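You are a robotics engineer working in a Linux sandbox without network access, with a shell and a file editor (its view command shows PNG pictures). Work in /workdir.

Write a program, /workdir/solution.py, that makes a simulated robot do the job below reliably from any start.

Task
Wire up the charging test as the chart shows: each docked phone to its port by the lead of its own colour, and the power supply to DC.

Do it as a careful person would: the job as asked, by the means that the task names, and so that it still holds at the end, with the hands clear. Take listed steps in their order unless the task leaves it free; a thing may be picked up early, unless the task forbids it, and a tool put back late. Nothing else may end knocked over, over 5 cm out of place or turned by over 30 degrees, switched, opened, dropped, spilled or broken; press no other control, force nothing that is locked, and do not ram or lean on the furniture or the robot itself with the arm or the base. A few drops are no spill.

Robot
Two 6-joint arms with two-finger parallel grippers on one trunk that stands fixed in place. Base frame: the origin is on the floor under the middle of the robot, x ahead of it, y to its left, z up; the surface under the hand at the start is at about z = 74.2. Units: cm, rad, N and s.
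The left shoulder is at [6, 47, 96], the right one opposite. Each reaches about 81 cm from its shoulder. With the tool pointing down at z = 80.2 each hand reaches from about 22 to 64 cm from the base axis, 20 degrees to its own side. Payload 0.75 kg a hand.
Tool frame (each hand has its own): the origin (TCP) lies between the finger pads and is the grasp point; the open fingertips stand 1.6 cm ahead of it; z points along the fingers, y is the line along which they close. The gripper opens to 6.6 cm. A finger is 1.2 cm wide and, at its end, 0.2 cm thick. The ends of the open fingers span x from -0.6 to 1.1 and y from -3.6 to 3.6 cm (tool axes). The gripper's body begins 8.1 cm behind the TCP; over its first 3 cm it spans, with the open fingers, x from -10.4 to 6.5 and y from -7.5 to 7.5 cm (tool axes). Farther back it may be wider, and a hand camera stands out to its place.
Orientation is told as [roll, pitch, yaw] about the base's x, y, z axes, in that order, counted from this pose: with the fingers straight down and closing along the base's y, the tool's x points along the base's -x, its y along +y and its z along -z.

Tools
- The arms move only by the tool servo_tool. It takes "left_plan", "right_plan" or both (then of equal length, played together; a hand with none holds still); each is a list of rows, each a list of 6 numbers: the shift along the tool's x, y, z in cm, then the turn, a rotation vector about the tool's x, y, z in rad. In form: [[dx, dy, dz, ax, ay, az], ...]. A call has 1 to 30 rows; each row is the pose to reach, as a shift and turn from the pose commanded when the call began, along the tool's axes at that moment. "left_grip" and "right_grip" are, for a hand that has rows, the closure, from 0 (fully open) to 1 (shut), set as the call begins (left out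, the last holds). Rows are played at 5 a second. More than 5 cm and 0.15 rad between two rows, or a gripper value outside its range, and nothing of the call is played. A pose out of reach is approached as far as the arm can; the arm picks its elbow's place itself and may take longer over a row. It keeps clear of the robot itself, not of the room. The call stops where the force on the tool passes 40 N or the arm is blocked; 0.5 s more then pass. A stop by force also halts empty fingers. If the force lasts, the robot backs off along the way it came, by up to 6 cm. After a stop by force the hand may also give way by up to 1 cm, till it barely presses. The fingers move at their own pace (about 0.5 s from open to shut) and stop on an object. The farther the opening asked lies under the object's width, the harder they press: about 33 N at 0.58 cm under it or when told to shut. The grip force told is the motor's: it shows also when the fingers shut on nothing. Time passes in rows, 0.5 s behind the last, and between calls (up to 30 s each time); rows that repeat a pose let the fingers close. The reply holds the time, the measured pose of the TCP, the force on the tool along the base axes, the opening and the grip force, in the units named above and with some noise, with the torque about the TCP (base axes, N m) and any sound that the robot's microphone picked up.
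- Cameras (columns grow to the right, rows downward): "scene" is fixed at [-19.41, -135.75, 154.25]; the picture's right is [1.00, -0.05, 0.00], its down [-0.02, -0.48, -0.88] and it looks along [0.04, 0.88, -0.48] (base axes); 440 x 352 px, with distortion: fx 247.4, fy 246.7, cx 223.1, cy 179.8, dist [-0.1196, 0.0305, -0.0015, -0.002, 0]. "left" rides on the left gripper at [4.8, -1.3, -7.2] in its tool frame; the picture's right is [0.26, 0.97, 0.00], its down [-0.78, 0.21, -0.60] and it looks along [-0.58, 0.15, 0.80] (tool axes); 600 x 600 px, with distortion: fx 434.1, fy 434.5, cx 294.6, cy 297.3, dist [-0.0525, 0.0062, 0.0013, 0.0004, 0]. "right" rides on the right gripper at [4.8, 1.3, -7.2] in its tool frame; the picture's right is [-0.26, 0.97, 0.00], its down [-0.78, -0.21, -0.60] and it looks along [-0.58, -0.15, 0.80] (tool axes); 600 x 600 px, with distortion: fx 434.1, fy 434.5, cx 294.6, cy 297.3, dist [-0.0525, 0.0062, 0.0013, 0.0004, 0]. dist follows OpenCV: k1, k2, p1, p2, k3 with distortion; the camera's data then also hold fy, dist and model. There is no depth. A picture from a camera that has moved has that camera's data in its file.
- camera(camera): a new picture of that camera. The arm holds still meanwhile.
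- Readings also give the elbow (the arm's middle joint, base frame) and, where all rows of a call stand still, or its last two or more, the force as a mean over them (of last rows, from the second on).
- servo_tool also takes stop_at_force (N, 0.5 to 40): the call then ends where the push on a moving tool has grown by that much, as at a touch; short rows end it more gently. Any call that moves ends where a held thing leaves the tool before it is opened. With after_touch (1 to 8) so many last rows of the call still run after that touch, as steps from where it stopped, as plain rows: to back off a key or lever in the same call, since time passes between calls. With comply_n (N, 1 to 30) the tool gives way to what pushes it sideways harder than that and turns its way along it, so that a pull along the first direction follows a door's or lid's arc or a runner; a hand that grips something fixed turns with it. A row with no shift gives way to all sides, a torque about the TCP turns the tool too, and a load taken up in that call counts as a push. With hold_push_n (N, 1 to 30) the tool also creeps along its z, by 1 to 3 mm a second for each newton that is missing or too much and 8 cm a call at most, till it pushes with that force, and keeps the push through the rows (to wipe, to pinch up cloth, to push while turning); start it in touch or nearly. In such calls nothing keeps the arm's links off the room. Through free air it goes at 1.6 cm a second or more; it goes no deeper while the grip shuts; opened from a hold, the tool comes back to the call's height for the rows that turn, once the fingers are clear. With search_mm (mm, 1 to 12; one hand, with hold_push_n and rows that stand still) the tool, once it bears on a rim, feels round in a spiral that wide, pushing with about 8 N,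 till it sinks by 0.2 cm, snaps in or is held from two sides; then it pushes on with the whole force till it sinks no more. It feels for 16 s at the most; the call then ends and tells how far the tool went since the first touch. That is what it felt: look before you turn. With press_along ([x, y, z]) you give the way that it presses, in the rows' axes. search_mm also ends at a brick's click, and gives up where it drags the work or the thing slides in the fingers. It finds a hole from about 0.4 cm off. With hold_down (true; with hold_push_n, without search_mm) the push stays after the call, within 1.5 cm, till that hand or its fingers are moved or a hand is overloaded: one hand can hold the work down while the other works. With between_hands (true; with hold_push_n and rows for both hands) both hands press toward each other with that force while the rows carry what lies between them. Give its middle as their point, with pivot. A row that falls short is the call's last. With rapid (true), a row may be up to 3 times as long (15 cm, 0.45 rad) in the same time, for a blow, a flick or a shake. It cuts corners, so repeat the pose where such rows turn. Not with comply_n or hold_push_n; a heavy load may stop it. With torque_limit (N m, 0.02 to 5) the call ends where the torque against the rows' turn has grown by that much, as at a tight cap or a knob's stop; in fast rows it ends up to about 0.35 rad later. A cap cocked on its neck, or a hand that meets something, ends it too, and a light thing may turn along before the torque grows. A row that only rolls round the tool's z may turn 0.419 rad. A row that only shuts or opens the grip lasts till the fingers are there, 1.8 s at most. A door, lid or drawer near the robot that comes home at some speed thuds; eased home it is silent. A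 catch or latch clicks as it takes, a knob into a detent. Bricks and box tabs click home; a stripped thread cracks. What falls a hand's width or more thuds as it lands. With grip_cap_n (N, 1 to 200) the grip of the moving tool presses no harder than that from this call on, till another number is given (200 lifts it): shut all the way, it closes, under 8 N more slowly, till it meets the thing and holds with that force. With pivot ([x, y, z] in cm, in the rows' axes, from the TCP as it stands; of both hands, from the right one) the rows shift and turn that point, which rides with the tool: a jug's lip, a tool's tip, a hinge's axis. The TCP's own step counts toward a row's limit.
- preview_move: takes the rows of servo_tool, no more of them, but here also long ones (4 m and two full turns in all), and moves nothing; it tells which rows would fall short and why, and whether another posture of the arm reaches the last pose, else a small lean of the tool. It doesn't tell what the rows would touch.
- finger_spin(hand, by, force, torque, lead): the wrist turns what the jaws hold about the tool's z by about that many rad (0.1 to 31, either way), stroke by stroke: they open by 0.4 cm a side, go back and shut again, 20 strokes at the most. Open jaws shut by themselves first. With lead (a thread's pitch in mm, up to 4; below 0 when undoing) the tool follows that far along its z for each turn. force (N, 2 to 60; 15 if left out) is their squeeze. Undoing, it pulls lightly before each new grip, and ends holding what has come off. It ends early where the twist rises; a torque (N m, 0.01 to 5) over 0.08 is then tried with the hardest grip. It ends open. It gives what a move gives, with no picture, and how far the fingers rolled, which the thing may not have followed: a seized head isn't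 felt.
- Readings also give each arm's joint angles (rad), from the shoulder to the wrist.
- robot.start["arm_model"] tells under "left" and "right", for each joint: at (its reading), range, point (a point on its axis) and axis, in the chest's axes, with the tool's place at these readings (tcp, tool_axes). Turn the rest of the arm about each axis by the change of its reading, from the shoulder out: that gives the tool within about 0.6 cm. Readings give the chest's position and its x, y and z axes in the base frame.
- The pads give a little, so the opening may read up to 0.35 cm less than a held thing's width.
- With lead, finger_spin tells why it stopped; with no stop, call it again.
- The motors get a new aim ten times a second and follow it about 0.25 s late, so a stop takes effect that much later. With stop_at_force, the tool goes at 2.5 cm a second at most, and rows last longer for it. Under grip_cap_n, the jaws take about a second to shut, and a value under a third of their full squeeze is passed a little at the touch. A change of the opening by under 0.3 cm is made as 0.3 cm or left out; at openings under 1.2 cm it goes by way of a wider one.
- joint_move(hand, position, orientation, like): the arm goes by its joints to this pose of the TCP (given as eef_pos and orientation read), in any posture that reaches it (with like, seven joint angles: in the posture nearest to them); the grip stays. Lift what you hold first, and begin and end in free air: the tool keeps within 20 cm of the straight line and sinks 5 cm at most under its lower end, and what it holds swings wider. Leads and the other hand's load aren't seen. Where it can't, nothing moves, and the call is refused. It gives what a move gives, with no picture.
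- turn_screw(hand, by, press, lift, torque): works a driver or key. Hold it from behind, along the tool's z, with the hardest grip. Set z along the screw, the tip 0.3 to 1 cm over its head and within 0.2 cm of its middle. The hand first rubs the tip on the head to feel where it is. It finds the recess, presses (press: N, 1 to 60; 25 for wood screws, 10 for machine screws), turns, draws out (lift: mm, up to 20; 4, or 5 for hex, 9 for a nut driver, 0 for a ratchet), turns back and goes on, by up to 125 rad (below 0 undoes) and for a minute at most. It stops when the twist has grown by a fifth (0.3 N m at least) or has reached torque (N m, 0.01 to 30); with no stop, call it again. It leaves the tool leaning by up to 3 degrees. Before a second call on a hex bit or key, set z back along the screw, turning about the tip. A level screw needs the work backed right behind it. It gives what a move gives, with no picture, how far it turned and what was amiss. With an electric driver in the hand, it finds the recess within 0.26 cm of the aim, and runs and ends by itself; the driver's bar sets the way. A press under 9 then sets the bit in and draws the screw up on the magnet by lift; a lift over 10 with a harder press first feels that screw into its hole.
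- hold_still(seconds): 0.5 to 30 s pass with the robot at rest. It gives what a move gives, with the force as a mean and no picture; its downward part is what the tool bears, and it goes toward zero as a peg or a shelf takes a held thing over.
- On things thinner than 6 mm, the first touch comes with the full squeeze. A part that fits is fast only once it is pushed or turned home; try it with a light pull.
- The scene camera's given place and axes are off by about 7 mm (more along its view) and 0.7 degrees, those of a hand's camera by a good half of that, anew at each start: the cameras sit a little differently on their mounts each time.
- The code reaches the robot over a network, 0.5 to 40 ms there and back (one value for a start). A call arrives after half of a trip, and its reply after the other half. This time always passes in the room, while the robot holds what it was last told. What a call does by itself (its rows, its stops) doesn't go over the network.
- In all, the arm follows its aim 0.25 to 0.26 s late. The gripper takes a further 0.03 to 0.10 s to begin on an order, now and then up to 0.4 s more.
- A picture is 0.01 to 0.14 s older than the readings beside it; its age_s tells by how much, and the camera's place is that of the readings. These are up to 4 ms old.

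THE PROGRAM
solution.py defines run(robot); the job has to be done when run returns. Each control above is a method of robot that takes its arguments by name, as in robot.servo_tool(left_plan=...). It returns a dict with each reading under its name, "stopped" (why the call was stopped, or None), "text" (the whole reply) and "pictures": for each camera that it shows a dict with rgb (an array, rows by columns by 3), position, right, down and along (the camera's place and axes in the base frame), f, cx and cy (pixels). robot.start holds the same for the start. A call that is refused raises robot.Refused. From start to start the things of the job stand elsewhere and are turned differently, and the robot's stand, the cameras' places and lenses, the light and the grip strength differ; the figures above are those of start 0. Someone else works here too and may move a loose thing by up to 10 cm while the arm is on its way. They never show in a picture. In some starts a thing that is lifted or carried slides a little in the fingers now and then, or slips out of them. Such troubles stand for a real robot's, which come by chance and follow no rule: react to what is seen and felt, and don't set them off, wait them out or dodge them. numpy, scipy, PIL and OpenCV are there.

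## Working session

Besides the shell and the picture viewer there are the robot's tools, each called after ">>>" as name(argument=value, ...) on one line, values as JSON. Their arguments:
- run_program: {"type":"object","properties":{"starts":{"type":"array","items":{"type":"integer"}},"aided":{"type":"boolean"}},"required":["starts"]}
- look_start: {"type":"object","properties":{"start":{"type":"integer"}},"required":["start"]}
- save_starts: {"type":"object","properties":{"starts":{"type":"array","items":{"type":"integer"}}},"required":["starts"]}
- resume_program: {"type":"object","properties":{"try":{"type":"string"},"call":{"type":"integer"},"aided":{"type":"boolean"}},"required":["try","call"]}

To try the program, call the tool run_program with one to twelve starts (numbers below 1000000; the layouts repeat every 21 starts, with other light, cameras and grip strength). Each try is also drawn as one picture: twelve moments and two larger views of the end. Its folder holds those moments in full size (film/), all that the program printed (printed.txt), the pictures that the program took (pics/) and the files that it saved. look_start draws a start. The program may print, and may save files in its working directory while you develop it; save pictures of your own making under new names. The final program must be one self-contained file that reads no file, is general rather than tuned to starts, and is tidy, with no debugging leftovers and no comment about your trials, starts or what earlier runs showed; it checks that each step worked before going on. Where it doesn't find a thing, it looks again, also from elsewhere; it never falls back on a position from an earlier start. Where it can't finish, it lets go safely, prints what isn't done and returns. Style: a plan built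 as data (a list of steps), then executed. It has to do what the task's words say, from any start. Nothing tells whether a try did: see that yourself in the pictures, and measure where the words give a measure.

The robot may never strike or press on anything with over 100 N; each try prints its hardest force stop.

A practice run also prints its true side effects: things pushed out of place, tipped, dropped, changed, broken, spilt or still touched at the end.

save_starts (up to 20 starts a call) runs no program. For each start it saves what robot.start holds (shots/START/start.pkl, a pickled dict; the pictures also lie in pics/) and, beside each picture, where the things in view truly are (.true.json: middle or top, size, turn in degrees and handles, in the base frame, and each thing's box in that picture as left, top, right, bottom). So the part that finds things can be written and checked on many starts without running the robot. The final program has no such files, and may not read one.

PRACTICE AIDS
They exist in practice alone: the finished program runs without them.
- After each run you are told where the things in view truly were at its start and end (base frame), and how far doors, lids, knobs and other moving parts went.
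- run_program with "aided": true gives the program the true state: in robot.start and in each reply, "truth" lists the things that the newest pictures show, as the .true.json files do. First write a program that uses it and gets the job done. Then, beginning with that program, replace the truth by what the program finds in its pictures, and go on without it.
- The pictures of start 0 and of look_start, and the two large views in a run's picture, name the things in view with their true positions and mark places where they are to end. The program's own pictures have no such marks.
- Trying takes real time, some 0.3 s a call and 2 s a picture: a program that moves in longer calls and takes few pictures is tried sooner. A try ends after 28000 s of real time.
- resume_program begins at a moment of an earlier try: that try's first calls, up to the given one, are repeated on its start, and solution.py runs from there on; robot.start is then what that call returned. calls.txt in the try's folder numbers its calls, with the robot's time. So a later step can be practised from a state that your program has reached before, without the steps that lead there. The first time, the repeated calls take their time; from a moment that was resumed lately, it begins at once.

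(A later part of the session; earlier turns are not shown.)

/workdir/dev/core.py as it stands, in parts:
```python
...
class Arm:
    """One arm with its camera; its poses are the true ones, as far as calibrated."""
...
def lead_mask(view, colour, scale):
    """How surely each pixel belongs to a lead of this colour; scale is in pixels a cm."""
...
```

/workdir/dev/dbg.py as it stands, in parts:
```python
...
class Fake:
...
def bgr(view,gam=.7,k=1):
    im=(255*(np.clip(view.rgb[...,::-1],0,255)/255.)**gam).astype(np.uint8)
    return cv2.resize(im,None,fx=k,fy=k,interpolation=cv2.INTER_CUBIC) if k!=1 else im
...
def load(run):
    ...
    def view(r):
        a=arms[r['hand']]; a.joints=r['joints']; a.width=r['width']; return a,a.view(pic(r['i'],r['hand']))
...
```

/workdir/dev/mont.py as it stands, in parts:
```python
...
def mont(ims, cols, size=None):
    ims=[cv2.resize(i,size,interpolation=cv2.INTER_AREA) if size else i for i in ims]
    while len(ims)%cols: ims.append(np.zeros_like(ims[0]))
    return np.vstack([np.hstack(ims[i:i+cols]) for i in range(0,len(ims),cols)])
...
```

```bash
cd /workdir; cat dev/exp2.py; cat solution.py; cat dev/dbg.py dev/wrap.py dev/t3.py
```

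```text
from exp import *
import builtins
OUT=open('out.txt','w')
def P(*a): builtins.print(*a,file=OUT,flush=True)
import exp; exp.print=P
def eul(T): return np.r_[T[:3,3],Rotation.from_matrix(T[:3,:3]).as_euler('xyz',True)]
class Exp2(Exp):
    def pick2(s,a,n,tilt=30):
        T,kind=s.plug(n); K=KINDS[kind]; h=K.half; s.shape=S=PlugShape(n.split()[0],K); s.K=K
        G=tool_pose((-.2,0,1.647*np.cos(tilt*DEG)+.95*np.sin(tilt*DEG)-h[2]),(0,-tilt*DEG,0)); T[2,3]=s.cal.state[2]+h[2]
        a.move(shifted(T@G,12*Z),opening=6.6)
        for z,sg in((4,.5),(1.2,.15)):
            a.move(shifted(T@G,z*Z),opening=2*h[1]+1.4,pace=2); v,f=s.look(a,'hover',plug=n); C=a.pose@a.mount; g=inv(C)@T
            M,cov,sup=refine(v,S,g,spread(g,[sg,sg,.05,.03,.03,.06]),True); T=C@M; P('  plug',eul(T),sup)
        g=T@G; s.settle(a,shifted(g,1.1*Z),1)
        a.move(shifted(a.pose_at(a.aim),-1.2*Z),pace=.5); a.grip(0); P('  grip',a.width)
        H=inv(a.pose)@T; P('  held raw',eul(inv(G)),eul(H)); H=frame(H[:3,3]*[1,0,1],np.c_[unit(H[:3,0]*[1,0,1]),Y,np.cross(unit(H[:3,0]*[1,0,1]),Y)])
        s.held=H; s.hcov=spread(inv(a.mount)@H,[.1,.04,.06,.02,.03,.02])
        a.move(shifted(g,6*Z),pace=1.5); s.inhand(a,'lift')
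    def inhand(s,a,tag,grow=.02):
        v,f=s.look(a,tag)
        if f is not None: a.local=s.cal.rig@inv(f.pose)@inv(a.pose@a.mount)
        if s.shape.key in HUES: mask_fingers(v,inv(a.mount),a.width,2,(int(np.sign(a.mount[1,3])),))
        else: mask_fingers(v,inv(a.mount),a.width,2)
        g=inv(a.mount)@s.held; M,s.hcov,sup=refine(v,s.shape,g,s.hcov+spread(g,np.array([1,.3,1,.3,1,.3])*grow))
        H=a.mount@M; t=frame((s.K.half[0]+s.K.tip,0,0)); P('  in hand',tag,eul(inv(s.held@t)@H@t),round(sup,2)); s.held=H; s.rec[-1]['held']=H
    def tipT(s): return s.held@frame((s.K.half[0]+s.K.tip,0,0))
    def tool_for(s,sock,off):
        return sock@frame(off)@inv(s.tipT())
    def tip(s,a,sock,q=None): return inv(sock)@a.pose_at(a.joints if q is None else q)@s.tipT()
    def carry(s,a,sock):
        g=s.tool_for(sock,(-5,0,3)); a.move(g,pace=2.5); a.move(s.tool_for(sock,(-4,0,0)),pace=1.5); s.inhand(a,'far')
        a.move(s.tool_for(sock,(-1.2,0,0)),pace=1); s.inhand(a,'near')
def socket(cal,name):
    if name in PORTS: return cal.rig@frame((.05,PORTS[name],PORT_Z))
    if name=='OUT': return cal.rig@frame((.03,OUTLET,OUTLET_Z))
    return cal.rig@frame((0,name,DOCK_SOCKET_Z))
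def insert(e,a,sock):
    def nudge(d): return a.move(shifted(a.pose_at(a.aim),sock[:3,:3]@d),pace=1,rest=0)
    a.move(e.tool_for(sock,(-3,0,0)),e.tool_for(sock,(-1,0,0)),pace=.7)
    e.inhand(a,'peck',.06)
    for i in range(12):
        t=e.tip(a,sock); err=-t[1:3,3]; x=t[0,3]
        if x>-.35 and np.abs(err).max()<.04 or x>-.2: break
        nudge(np.r_[np.clip((-.2-x)*.4,0.03,.3),.8*err])
    P('aligned',i,eul(t)); f0=a.force@sock[:3,:3]
    for j in range(3):
        nudge([.1,0,0]); t=e.tip(a,sock); P('  adv',eul(t),a.force@sock[:3,:3]-f0)
    base=a.aim; q0=a.joints; x0=t[0,3]; P0=a.pose
    for F in (1,2,4,6,8,10,12,14,16,18,20,22,24,26,28,30):
        T,J=a.chain.forward(a.joints+a.errors[:6]); w=F*sock[:3,0]; r=(T@e.tipT())[:3,3]-T[:3,3]
        q=a.joints_for(shifted(P0,sock[:3,0]*max(0,t[0,3]-x0)))
        ok=a.play([base+q-q0+J.T@np.r_[w,np.cross(r,w)]/JOINT_STIFFNESS]*2); t=e.tip(a,sock)
        P('  push',F,eul(t),a.force@sock[:3,:3]-f0,a.reply['stopped'],a.width,[l for l in a.reply['text'].split('\n') if not l.startswith(('left','right','t:','chest'))])
        if not ok or np.abs(t[1:3,3]).max()>.6 or t[0,3]>e.K.tip+.4: break
    e.look(a,'pushed')
    a.play([a.aim+(a.joints-a.aim)*k/4 for k in (1,2,3,4,4)]); P('  relaxed',eul(e.tip(a,sock)),a.force@sock[:3,:3]); e.inhand(a,'relaxed',.2)
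    a.grip(a.width+.8); P('  open',eul(e.tip(a,sock))); e.look(a,'open'); a.move(shifted(a.pose_at(a.aim),3*Z),shifted(a.pose,8*Z-4*sock[:3,0]),pace=1.5); a.grip(6.6); e.look(a,'after')
    P([(t['name'],apply(inv(sock),t['centre']),t['yaw'],t['tilt']) for t in e.seen if 'plug' in t['name'] and np.linalg.norm(apply(inv(sock),t['centre']))<5])
import sys; sys.path.insert(0,'/workdir/dev')
from exp2 import *
def run(robot):
    e=Exp2(robot)
    try:
        y=e.cal.state[1]
        h,n,sn=('right','red wide plug','2') if y<-3 else ('left','green slim plug',14.5) if y<5 else ('right','black round plug0','DC')
        a=e.arms[h]; e.pick2(a,n); sock=socket(e.cal,sn); e.carry(a,sock); insert(e,a,sock)
    finally: e.save()
import sys; sys.path.insert(0,'/workdir/dev')
import pickle, json, glob, time
from core import *
from mont import mont
np.set_printoptions(precision=2,suppress=True,linewidth=200)
class Fake:
    class Refused(Exception): pass
    def __init__(s,st): s.start=st
def bgr(view,gam=.7,k=1):
    im=(255*(np.clip(view.rgb[...,::-1],0,255)/255.)**gam).astype(np.uint8)
    return cv2.resize(im,None,fx=k,fy=k,interpolation=cv2.INTER_CUBIC) if k!=1 else im
def draw(view,shape,pose,im=None,k=1,col=(0,255,0),mask=True):
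    if im is None:
        im=bgr(view,k=k)
        if mask: im[cv2.resize(view.clear,None,fx=k,fy=k)<.5,0]+=30
    P,n,_=shape.outline(view,pose); uv=view.pixels(P)
    for u,m in zip(uv,n):
        t=np.array([-m[1],m[0]])*1.5; a=((u-t+.5)*k-.5)*16; b=((u+t+.5)*k-.5)*16
        cv2.line(im,tuple(a.astype(int)),tuple(b.astype(int)),col,1,cv2.LINE_AA,4)
    return im
def label(im,t,y=14): cv2.putText(im,str(t),(3,y),0,.5,(255,0,255),1,cv2.LINE_AA); return im
def picture(run,i,hand,log):
    f=f'{run}/pics/{i:03d}_{hand}.png'
    return {**log[i][2]['pictures'][hand],'rgb':cv2.imread(f)[...,::-1]}
def load(run):
    run='/workdir/runs/'+run; log=pickle.load(open(run+'/log.pkl','rb'))
    files={h:sorted(glob.glob(f'{run}/pics/*_{h}.png')) for h in HANDS}; n={h:0 for h in HANDS}; pics={}
    for i,(name,k,o) in enumerate(log):
        for h in o['pictures']:
            if h in HANDS: pics[i,h]=files[h][n[h]]; n[h]+=1
    def pic(i,h): return {**log[i][2]['pictures'][h],'rgb':cv2.imread(pics[i,h])[...,::-1]}
    st={**log[0][2],'pictures':{h:pic(0,h) for h in HANDS}}
    return log,st,pic
def restore(run):
    log,st,pic=load(run); state,rec=pickle.load(open(f'/workdir/runs/{run}/rec.pkl','rb'))
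    arms={h:Arm(Fake(st),h) for h in HANDS}; c=Calibration(list(arms.values())); c.state=state
    for a in arms.values(): a.errors=state[c.columns(a)]
    def view(r):
        a=arms[r['hand']]; a.joints=r['joints']; a.width=r['width']; return a,a.view(pic(r['i'],r['hand']))
    return c,rec,view
import pickle, time
class Logged:
    def __init__(s,robot):
        s._r=robot; s.start=robot.start; s.Refused=robot.Refused; s.log=[('start',{},s.strip(robot.start))]; s.truth={}; s.note(robot.start)
    def strip(s,o): return {**o,'pictures':{h:{k:v for k,v in p.items() if k!='rgb'} for h,p in o.get('pictures',{}).items()}}
    def note(s,o):
        t=o.get('truth')
        if t: s.last_truth=t
    def __getattr__(s,name):
        f=getattr(s._r,name)
        def call(**k):
            o=f(**k); s.log.append((name,k,s.strip(o))); s.note(o); return o
        return call
    def save(s): pickle.dump(s.log,open('log.pkl','wb'))
from dbg import *
PL={c:[Plug(c,'slim'),Plug(c,'wide')] for c in HUES}; PL['black']=[Plug('black','round')]
ims=[]; good=[]; bad=[]; miss=0; t0=time.time()
for s in range(0,40,1):
    st=pickle.load(open(f'../shots/{s}/start.pkl','rb')); r=Fake(st); arms=[Arm(r,h) for h in HANDS]; c=Calibration(arms); V=[]
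    for a in arms:
        v=a.view(st['pictures'][a.name]); c.see_fingers(a,v); V.append((v,c.see_rig(a,v)))
    for a,(v,f) in zip(arms,V):
        if f is None or f.support<.55: continue
        T=[t for t in json.load(open(f'../shots/{s}/pics/000_{a.name}.true.json'))['things'] if 'plug' in t['name']]
        C=inv(f.pose); im=bgr(v); flag=False; hit=set()
        for col,pl in PL.items():
            for g in find_plugs(v,C,pl,RIG_BOXES):
                W=c.rig@g.pose; m=[t for t in T if t['name']==str(g.plug) and np.linalg.norm(W[:2,3]-t['centre'][:2])<2.5 and abs(wrap(heading(W)-(t['yaw']+90)*DEG))<.25]
                (good if m else bad).append((round(g.score,2),s,str(g.plug))); flag|=not m; hit|={id(t) for t in m}
                draw(v,g.plug,inv(C)@g.pose,im,col=(0,255,0) if m else (0,0,255)); cv2.putText(im,f'{g.plug.name[0]}{g.score:.2f}',tuple(v.pixels((inv(C)@g.pose)[:3,3]).astype(int)+12),0,.5,(255,255,255))
        for t in T:
            u=v.pixels(apply(inv(c.rig@C),t['centre']))
            if id(t) not in hit and (u>25).all() and (u<575).all() and cv2.erode(v.clear,np.ones((31,31)))[int(u[1]),int(u[0])]: miss+=1; flag=True; cv2.circle(im,tuple(u.astype(int)),25,(255,0,255))
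        if flag: ims.append(label(im[200:],s))
print(len(good),sorted(good)[:25],np.median([g[0] for g in good]),'\nbad',len(bad),sorted(bad)[::-1][:25],miss,time.time()-t0)
cv2.imwrite('z.png',mont(ims[:12],3))
```

```bash
cd /workdir; cat dev/exp.py dev/mont.py; cat runs/014_start*/out.txt | head -120; ls runs
```

```text
import sys; sys.path.insert(0,'/workdir/dev')
from core import *
from wrap import Logged
import pickle
np.set_printoptions(precision=2,suppress=True,linewidth=200)
HALF={'slim':(1.25,.65,.4),'wide':(1.45,.85,.45),'round':(1.45,.6,.55)}
TIP={'slim':.7,'wide':.7,'round':.9}
class Exp:
    def __init__(s,robot):
        s.r=Logged(robot); s.arms={h:Arm(s.r,h) for h in HANDS}; s.cal=Calibration(list(s.arms.values())); s.things={}; s.rec=[]
        for h,a in s.arms.items():
            v=a.view(robot.start['pictures'][h]); s.cal.see_fingers(a,v); s.cal.see_rig(a,v)
        s.take_truth()
        for a in s.arms.values(): s.park(a)
        for h,a in s.arms.items():
            g=1 if h=='left' else -1
            for x,y,z,yaw,tilt in((-22,26,22,-20,0),(-20,8,24,0,15),(-16,6,10,20,25),(-14,26,10,-35,25)):
                a.move(s.cal.rig@tool_pose((x,g*y,z),(0,-tilt*DEG,g*yaw*DEG))); s.look(a,'cal',True)
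            s.park(a)
        print(s.cal.state[:4],np.sqrt(np.diag(s.cal.cov))[:4])
    def take_truth(s):
        t=getattr(s.r,'last_truth',[]) if 'last_truth' in s.r.__dict__ else []
        if isinstance(t,dict): t=t.get('things',t)
        s.seen=t
        for th in t:
            n=th['name']
            if 'plug' in n:
                if 'black' in n:
                    old=[k for k in s.things if k.startswith('black') and np.linalg.norm(np.subtract(s.things[k]['centre'],th['centre']))<4]
                    n=old[0] if old else n+str(sum(k.startswith('black') for k in s.things))
                s.things[n]=th
    def look(s,a,tag,fingers=False,**k):
        v=a.view()
        if fingers: s.cal.see_fingers(a,v)
        g,_=s.cal.expect(a,a.joints); f=s.cal.see_rig(a,v); s.take_truth()
        print(len(s.r.log)-1,a.name,tag,None if f is None else (round(f.support,2),round(f.count),twist(f.pose@inv(g))*[1,1,1,57,57,57]))
        s.rec.append(dict(i=len(s.r.log)-1,hand=a.name,tag=tag,joints=a.joints,width=a.width,truth=s.seen,**k)); return v,f
    def park(s,a):
        g=1 if a.name=='left' else -1; p=a.pose
        a.move(shifted(p,Z*max(0,92-p[2,3])),tool_pose((30,g*42,100),(0,0,0)),pace=4.5,opening=6.6)
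    def plug(s,n):
        t=s.things[n]; kind=n.split()[1]
        T=frame(t['centre'],Z*(t['yaw']+90)*DEG)@frame((-TIP[kind]/2,0,0)); return T,kind
    def settle(s,a,goal,n=2):
        for i in range(n):
            a.play([a.aim+a.joints_for(goal)-a.joints]*2)
        return goal[:3,3]-a.pose[:3,3]
    def pick(s,a,n,tilt=30):
        T,kind=s.plug(n); h=HALF[kind]
        G=tool_pose((-.2,0,1.647*np.cos(tilt*DEG)+.95*np.sin(tilt*DEG)-h[2]),(0,-tilt*DEG,0)); g=T@G
        a.move(shifted(g,12*Z),opening=6.6); s.look(a,'high',plug=n)
        T,kind=s.plug(n); g=T@G
        a.move(shifted(g,3*Z),opening=2*h[1]+1.4); s.look(a,'hover',plug=n)
        a.move(shifted(g,1.2*Z),pace=1); e=s.settle(a,shifted(g,1.1*Z),1); s.look(a,'low',plug=n)
        a.move(shifted(a.pose_at(a.aim),-1.25*Z),pace=.5); print('  down',a.pose[:3,3]-g[:3,3],a.force); s.look(a,'down',plug=n)
        a.grip(0); print('  grip',a.width); held=inv(a.pose)@T; s.look(a,'grip',plug=n,held=held)
        a.move(shifted(g,5*Z),pace=1.5); s.look(a,'lift',plug=n,held=held); print('  ',a.width)
        return g,held,kind
    def save(s):
        s.r.save(); pickle.dump((s.cal.state,s.rec),open('rec.pkl','wb'))
import sys, cv2, numpy as np
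def mont(ims, cols, size=None):
    ims=[cv2.resize(i,size,interpolation=cv2.INTER_AREA) if size else i for i in ims]
    while len(ims)%cols: ims.append(np.zeros_like(ims[0]))
    return np.vstack([np.hstack(ims[i:i+cols]) for i in range(0,len(ims),cols)])
if __name__=='__main__':
    out=sys.argv[1]; cols=int(sys.argv[2]); s=int(sys.argv[3])
    ims=[]
    for f in sys.argv[4:]:
        im=cv2.imread(f)
        if 'scene' not in f: im=im[::-1,::-1].copy()
        im=cv2.resize(im,(s,s),interpolation=cv2.INTER_AREA if s<600 else cv2.INTER_CUBIC)
        cv2.putText(im,'/'.join(f.split('/')[-3::2]),(3,14),0,0.5,(255,0,255),1)
        ims.append(im)
    cv2.imwrite(out,mont(ims,cols))
4 left cal (np.float64(0.7), 149, array([ 0.2 , -0.05, -0.03, -0.21, -0.21,  0.18]))
6 left cal (np.float64(0.73), 180, array([-0.03, -0.1 ,  0.07, -0.07, -0.1 , -0.07]))
8 left cal (np.float64(0.71), 151, array([ 0.06, -0.26,  0.09, -0.14, -0.11,  0.02]))
10 left cal (np.float64(0.71), 146, array([-0.01, -0.14, -0.02, -0.15,  0.  ,  0.01]))
13 right cal (np.float64(0.71), 202, array([-0.17, -0.39,  0.07, -0.47,  0.25,  0.04]))
15 right cal (np.float64(0.71), 163, array([-0.01, -0.07,  0.09,  0.03,  0.04,  0.01]))
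17 right cal (np.float64(0.73), 158, array([-0.06, -0.25,  0.04, -0.18, -0.01,  0.  ]))
19 right cal (np.float64(0.71), 168, array([-0.01, -0.1 ,  0.04, -0.15, -0.06,  0.02]))
[53.29 -6.28 74.03 -0.12] [0.1  0.1  0.07 0.  ]
23 right hover (np.float64(0.72), 68, array([ 0.01, -0.03, -0.  , -0.06,  0.02,  0.01]))
  plug [ 46.71 -11.83  74.47   0.19   0.27 -17.36] 0.7612727873114105
25 right hover (np.float64(0.69), 35, array([-0.01, -0.03,  0.01, -0.07, -0.01, -0.02]))
  plug [ 46.77 -11.81  74.46   0.22  -1.06 -17.27] 0.7542044361002117
  grip 1.59
  held raw [  0.56   0.     1.37 180.   -30.   180.  ] [   0.54    0.12    1.34 -179.52  -30.09  179.92]
30 right lift (np.float64(0.73), 71, array([ 0.  ,  0.02,  0.01, -0.03,  0.08,  0.02]))
  in hand lift [-0.03 -0.05 -0.06 -0.29  1.53 -0.84] 0.74
33 right far (np.float64(0.72), 34, array([-0.  , -0.01,  0.01,  0.  ,  0.03, -0.02]))
  in hand far [-0.01 -0.02  0.02 -0.74 -0.11 -0.39] 0.65
35 right near (np.float64(0.7), 42, array([-0.01, -0.  , -0.01, -0.02,  0.04, -0.05]))
  in hand near [-0.01  0.02  0.03  0.42 -0.54  0.41] 0.74
37 right peck (np.float64(0.7), 47, array([ 0.  ,  0.  , -0.01,  0.02,  0.06,  0.  ]))
  in hand peck [-0.02  0.    0.    0.18  0.25  0.02] 0.74
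aligned 7 [-0.17 -0.13 -0.08 -0.12  0.28 -0.01]
  adv [-0.16 -0.13 -0.08 -0.12  0.28 -0.01] [ 1.27  2.97 -0.7 ]
  adv [-0.05 -0.11 -0.09 -0.02  0.28  0.05] [-1.7 -0.1 -0.2]
  adv [ 0.    0.01 -0.08  0.08  0.27  0.11] [-0.88  0.6   0.3 ]
  push 1 [ 0.01  0.01 -0.09 -0.12  0.33  0.28] [-2.09 -0.24  1.2 ] None 1.59 []
  push 2 [ 0.06  0.03 -0.1   0.07  0.05  0.23] [2.32 8.63 0.1 ] None 1.59 []
  push 4 [ 0.11  0.04 -0.12 -0.13 -0.12  0.51] [1.99 9.7  0.5 ] None 1.59 []
  push 6 [ 0.11  0.02 -0.09 -0.52 -0.18  0.96] [-3.77  1.27 -2.5 ] None 1.59 []
  push 8 [ 0.18 -0.03 -0.07 -0.47 -0.12  0.76] [-7.14  1.69 -2.5 ] None 1.59 []
  push 10 [ 0.29 -0.01 -0.09 -0.62 -0.23  0.67] [-11.26  -1.01  -0.7 ] None 1.59 []
  push 12 [ 0.35  0.01 -0.1  -0.82 -0.46  0.9 ] [-11.88  -0.88  -0.5 ] None 1.59 []
  push 14 [ 0.41  0.01 -0.13 -0.96 -0.52  0.92] [-16.08  -2.88  -0.7 ] None 1.59 []
  push 16 [ 0.42  0.01 -0.13 -1.06 -0.52  0.81] [-17.34   0.2    1.9 ] None 1.59 []
  push 18 [ 0.49  0.03 -0.09 -1.16 -0.75  0.86] [-16.79   1.57  -1.7 ] None 1.59 []
  push 20 [ 0.46  0.01 -0.05 -1.21 -0.75  0.95] [ 0.15  1.33 -1.2 ] stopped in row 2 (right hand): the arm was blocked; the commanded pose is now the measured one 1.59 ['stops so far: 1', 'stopped in row 2 (right hand): the arm was blocked; the commanded pose is now the measured one']
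59 right pushed (np.float64(0.61), 48, array([ 0.01, -0.01, -0.01,  0.03,  0.03, -0.02]))
  relaxed [ 0.44 -0.01 -0.05 -1.22 -0.63  0.79] [-1.84 -4.95 -3.4 ]
61 right relaxed (np.float64(0.6), 47, array([ 0.01, -0.01, -0.01,  0.03,  0.04, -0.  ]))
  in hand relaxed [-0.18  0.07  0.17  0.9  -1.61  0.56] 0.75
  open [ 0.27  0.01  0.12 -0.4  -2.2   1.35]
63 right open (np.float64(0.58), 43, array([ 0.  , -0.01,  0.01,  0.  ,  0.04,  0.03]))
66 right after (np.float64(0.66), 119, array([ 0.  ,  0.  ,  0.03,  0.04, -0.04, -0.01]))
[('red slim plug', array([-3.74, -1.25, -2.58]), -108.0, 90), ('red wide plug', array([-1.12, -0.44,  0.12]), -94.0, 93)]
4 left cal (np.float64(0.73), 178, array([ 0.1 , -0.43,  0.14, -0.33, -0.04, -0.06]))
6 left cal (np.float64(0.73), 169, array([-0.13, -0.07,  0.1 , -0.07, -0.14,  0.06]))
8 left cal (np.float64(0.73), 141, array([-0.04, -0.12,  0.04, -0.16, -0.02,  0.  ]))
10 left cal (np.float64(0.7), 155, array([-0.05, -0.13,  0.04, -0.18,  0.25, -0.22]))
13 right cal (np.float64(0.72), 188, array([-0.05, -0.06,  0.02, -0.09,  0.13,  0.02]))
15 right cal (np.float64(0.72), 166, array([-0.04,  0.07,  0.04,  0.12,  0.15,  0.06]))
17 right cal (np.float64(0.71), 140, array([-0.08, -0.15,  0.  , -0.21, -0.02, -0.  ]))
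19 right cal (np.float64(0.71), 154, array([-0.02, -0.06,  0.05, -0.09, -0.06,  0.04]))
[50.63  3.96 74.05 -0.24] [0.09 0.09 0.07 0.  ]
23 left hover None
  plug [50.42 40.09 74.47 -0.57  0.38 -4.7 ] 0.7491211565594833
25 left hover None
  plug [50.42 40.06 74.45  0.37  0.3  -4.75] 0.7397958929922502
  grip 1.17
  held raw [  0.58   0.     1.41 180.   -30.   180.  ] [   0.83   -0.14    1.26 -179.83  -30.19 -179.88]
30 left lift (np.float64(0.71), 9, array([-0.01, -0.01,  0.02,  0.01, -0.01, -0.  ]))
  in hand lift [-0.    0.01 -0.03  0.16  0.26  0.16] 0.72
33 left far (np.float64(0.74), 55, array([-0.02, -0.01,  0.02, -0.04, -0.05,  0.01]))
  in hand far [-0.    0.   -0.    0.16  0.12  0.11] 0.71
35 left near (np.float64(0.72), 70, array([ 0.  , -0.04, -0.  ,  0.  , -0.01,  0.03]))
  in hand near [-0.01 -0.    0.01 -0.06 -0.14  0.  ] 0.69
37 left peck (np.float64(0.71), 70, array([-0.  ,  0.01,  0.  , -0.04, -0.02,  0.  ]))
  in hand peck [-0.   -0.    0.    0.04 -0.07 -0.03] 0.7
aligned 9 [-0.08 -0.01 -0.01  0.04 -0.05 -0.04]
  adv [-0.05 -0.04 -0.01  0.04  0.07 -0.05] [-1.58  0.53 -0.1 ]
  adv [ 0.01 -0.06 -0.01  0.14  0.07 -0.05] [-2.4   0.54  0.7 ]
  adv [ 0.05 -0.08 -0.01  0.14  0.07 -0.05] [-3.69  0.32  1.3 ]
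  push 1 [ 0.07 -0.09 -0.02  0.14  0.24 -0.05] [-3.54  0.56  0.8 ] None 1.17 []
  push 2 [ 0.11 -0.1  -0.    0.2   0.35 -0.13] [-4.46  0.12  0.5 ] None 1.17 []
  push 4 [ 0.14 -0.1  -0.    0.3   0.45 -0.48] [-7.15  1.41  0.6 ] None 1.17 []
  push 6 [ 0.22 -0.08 -0.02  0.49  0.23 -0.25] [-7.28 -0.16  1.3 ] None 1.17 []
  push 8 [ 0.3  -0.06 -0.04  0.4   0.34 -0.25] [-11.18  -1.03   0.4 ] None 1.17 []
  push 10 [ 0.35 -0.05 -0.05  0.55  0.33 -0.73] [-13.07   0.35   1.  ] None 1.17 []
  push 12 [ 0.52 -0.04  0.    0.39 -0.06 -0.59] [-9.75 -0.99 -0.7 ] None 1.17 []
  push 14 [ 0.71 -0.04 -0.02  0.29  0.05 -0.36] [-15.3   -0.62   0.8 ] None 1.17 ['heard: snap']
  push 16 [ 0.73 -0.03 -0.03  0.49  0.23 -0.25] [-22.31   1.45   4.3 ] None 1.17 []
  push 18 [ 0.74 -0.04 -0.03  0.54  0.34 -0.22] [-25.42   1.5    3.7 ] None 1.17 []
  push 20 [ 0.74 -0.05 -0.04  0.5   0.45 -0.25] [-23.82   1.69   3.4 ] None 1.17 []
  push 22 [ 0.78 -0.05 -0.06  0.49  0.23 -0.14] [-27.96   1.38   1.4 ] None 1.17 []
  push 24 [ 0.79 -0.06 -0.06  0.49  0.23 -0.25] [-28.98   1.33   1.7 ] None 1.17 []
  push 26 [ 0.84 -0.06 -0.06  0.39  0.23 -0.19] [-31.63   0.78   3.  ] None 1.17 []
  push 28 [ 0.84 -0.07 -0.07  0.39  0.22 -0.31] [-34.17   1.48   4.3 ] None 1.17 []
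  push 30 [ 0.81 -0.04 -0.04  0.59  0.11 -0.08] [-3.32 -0.72  5.9 ] stopped in row 2 (left hand): the force on the tool passed its limit at 40 N (the readings are from after the stop); the commanded pose is now the measured one 1.17 ['stops so far: 1, the hardest at 40 N', 'stopped in row 2 (left hand): the force on the tool passed its limit at 40 N (the readings are from after the stop); the commanded pose is now the measured one']
66 left pushed (np.float64(0.57), 53, array([ 0.  ,  0.02,  0.05, -0.02, -0.03,  0.  ]))
  relaxed [ 0.79 -0.03 -0.04  0.58  0.13 -0.03] [-4.41 -0.07  5.5 ]
68 left relaxed (np.float64(0.58), 54, array([ 0.  ,  0.01,  0.03, -0.03, -0.03,  0.01]))
  in hand relaxed [-0.07 -0.02  0.36 -0.4  -7.82 -0.47] 0.68
  open [ 0.7  -0.19  0.39  0.12 -7.88 -0.38]
70 left open (np.float64(0.52), 51, array([-0.01, -0.  ,  0.02, -0.02, -0.02,  0.02]))
73 left after (np.float64(0.66), 134, array([ 0.  , -0.03, -0.  ,  0.04,  0.06,  0.01]))
[('green slim plug', array([-1.18,  0.08,  0.16]), -104.0, 90)]
4 left cal (np.float64(0.73), 177, array([ 0.05, -0.33,  0.09, -0.4 ,  0.01, -0.08]))
6 left cal (np.float64(0.73), 165, array([-0.04, -0.07,  0.1 , -0.05, -0.13,  0.15]))
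8 left cal (np.float64(0.73), 153, array([ 0.01, -0.21,  0.07, -0.14,  0.01,  0.03]))
10 left cal (np.float64(0.71), 162, array([-0.02, -0.13,  0.08, -0.23,  0.13, -0.25]))
13 right cal (np.float64(0.72), 206, array([-0.33, -0.54,  0.16, -0.3 ,  0.31,  0.13]))
15 right cal (np.float64(0.73), 173, array([ 0.01, -0.02,  0.02, -0.03,  0.09,  0.08]))
17 right cal (np.float64(0.72), 164, array([-0.03, -0.19,  0.03, -0.26, -0.02,  0.07]))
19 right cal (np.float64(0.72), 157, array([-0.01, -0.09,  0.13, -0.18, -0.07,  0.12]))
[50.97  6.39 74.03  0.01] [0.1  0.09 0.07 0.  ]
23 right hover (np.float64(0.72), 48, array([-0.08,  0.01,  0.05, -0.05, -0.05,  0.02]))
  plug [ 46.26 -17.61  74.5   -1.47   1.91 -14.08] 0.7553700018226363
25 right hover (np.float64(0.73), 36, array([ 0.  ,  0.01,  0.01, -0.05, -0.03, -0.05]))
  plug [ 46.26 -17.67  74.51  -2.42   0.71 -14.42] 0.7250130931789087
  grip 1.08
  held raw [  0.53   0.     1.31 180.   -30.   180.  ] [   0.64   -0.01    1.24 -179.72  -29.92  179.85]
30 right lift (np.float64(0.6), 38, array([-0.01,  0.01,  0.03, -0.01,  0.01,  0.01]))
  in hand lift [ 0.02 -0.04  0.07  0.46 -0.99 -0.32] 0.7
33 right far (np.float64(0.68), 28, array([-0.02, -0.02,  0.  , -0.03, -0.02, -0.  ]))
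  in hand far [-0.04 -0.01  0.07  0.53 -2.67 -0.41] 0.65
35 right near (np.float64(0.64), 40, array([-0.01, -0.01, -0.03, -0.05, -0.03,  0.02]))
  in hand near [ 0.03  0.01 -0.02 -0.12 -0.49  0.19] 0.67
37 right peck (np.float64(0.69), 42, array([ 0.  ,  0.01, -0.03, -0.01, -0.01,  0.02]))
  in hand peck [ 0.03  0.   -0.01 -0.29 -0.34  0.13] 0.67
002_start1
004_start0
005_start0
006_start0
007_start0
007_start15
007_start7
008_start0
009_start0
010_start0
011_start0
011_start4
011_start9
012_start0
012_start4
012_start9
013_start0
013_start4
013_start9
014_start0
014_start4
014_start9
```

View /workdir/dev/z.png

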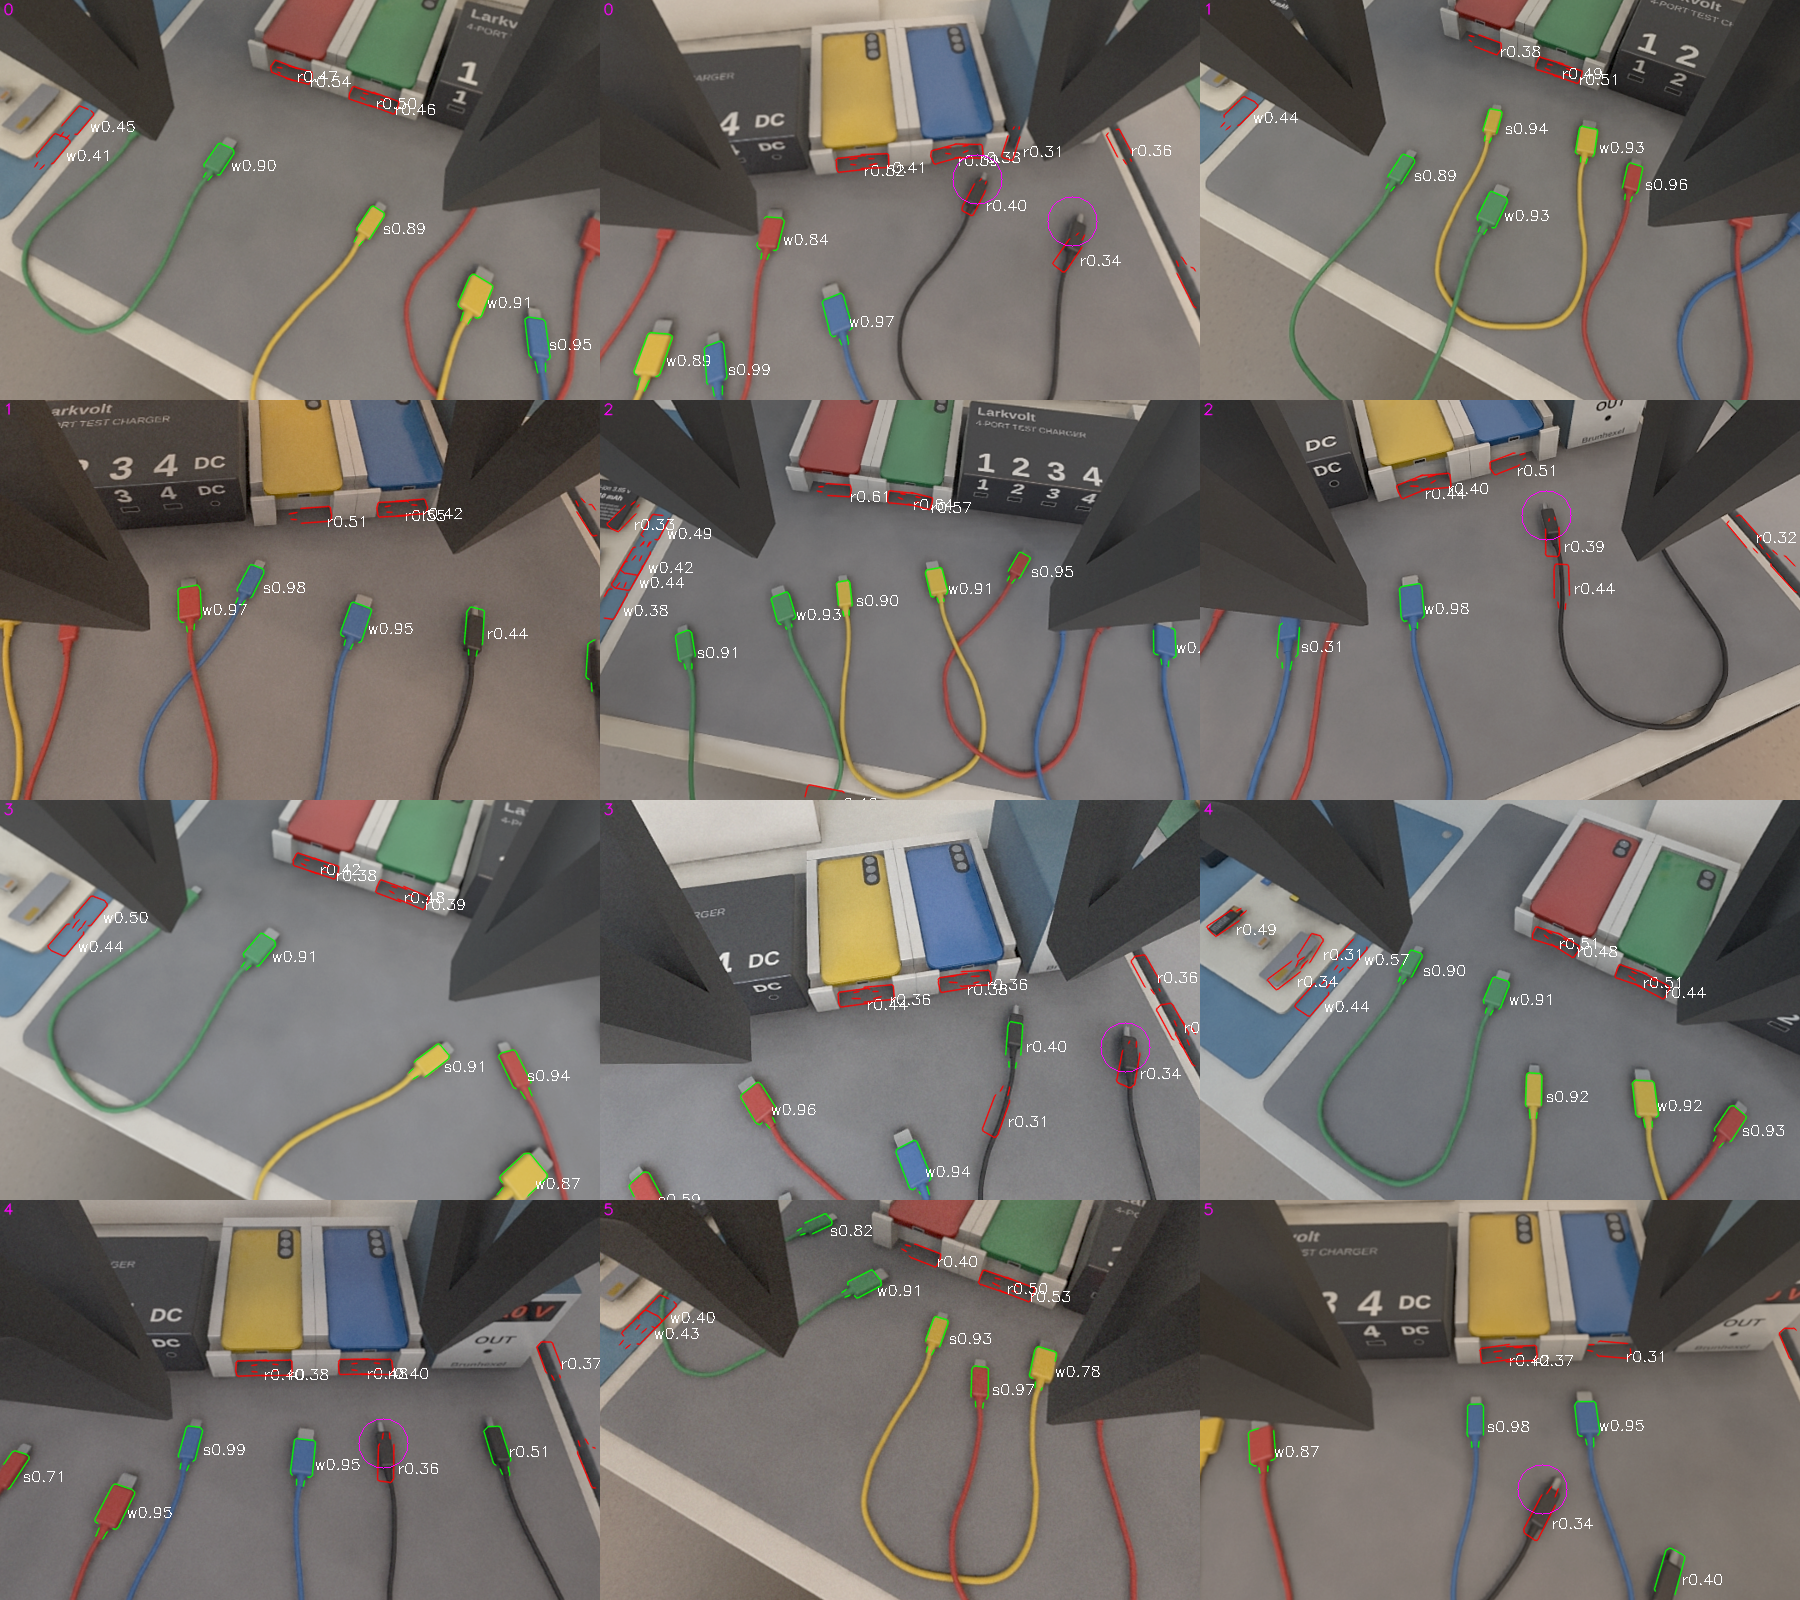

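View /workdir/start0/pics/000_scene.png

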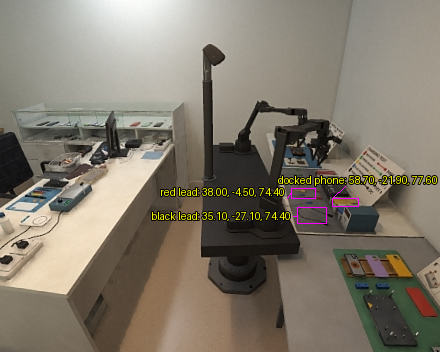

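```bash
cd /workdir/dev; cat > t4.py <<'E'
from dbg import *
ims=[]
for s in (0,1,2,3,4,5,11,17):
    st=pickle.load(open(f'../shots/{s}/start.pkl','rb')); r=Fake(st); a=Arm(r,'right'); v=a.view(st['pictures']['right'])
    m=lead_mask(v,'black',13)
    sl=np.s_[270:600,270:600]
    L=cv2.GaussianBlur(v.light,(0,0),.8)
    ims+=[bgr(v)[sl],cv2.cvtColor(np.uint8(255*m[sl]),8),cv2.applyColorMap(np.uint8(np.clip((L[sl]-np.median(L[sl])+.8)*255,0,255)),cv2.COLORMAP_JET)]
cv2.imwrite('z.png',mont(ims,6))
E
python3 t4.py
```

```text
(no output)
```

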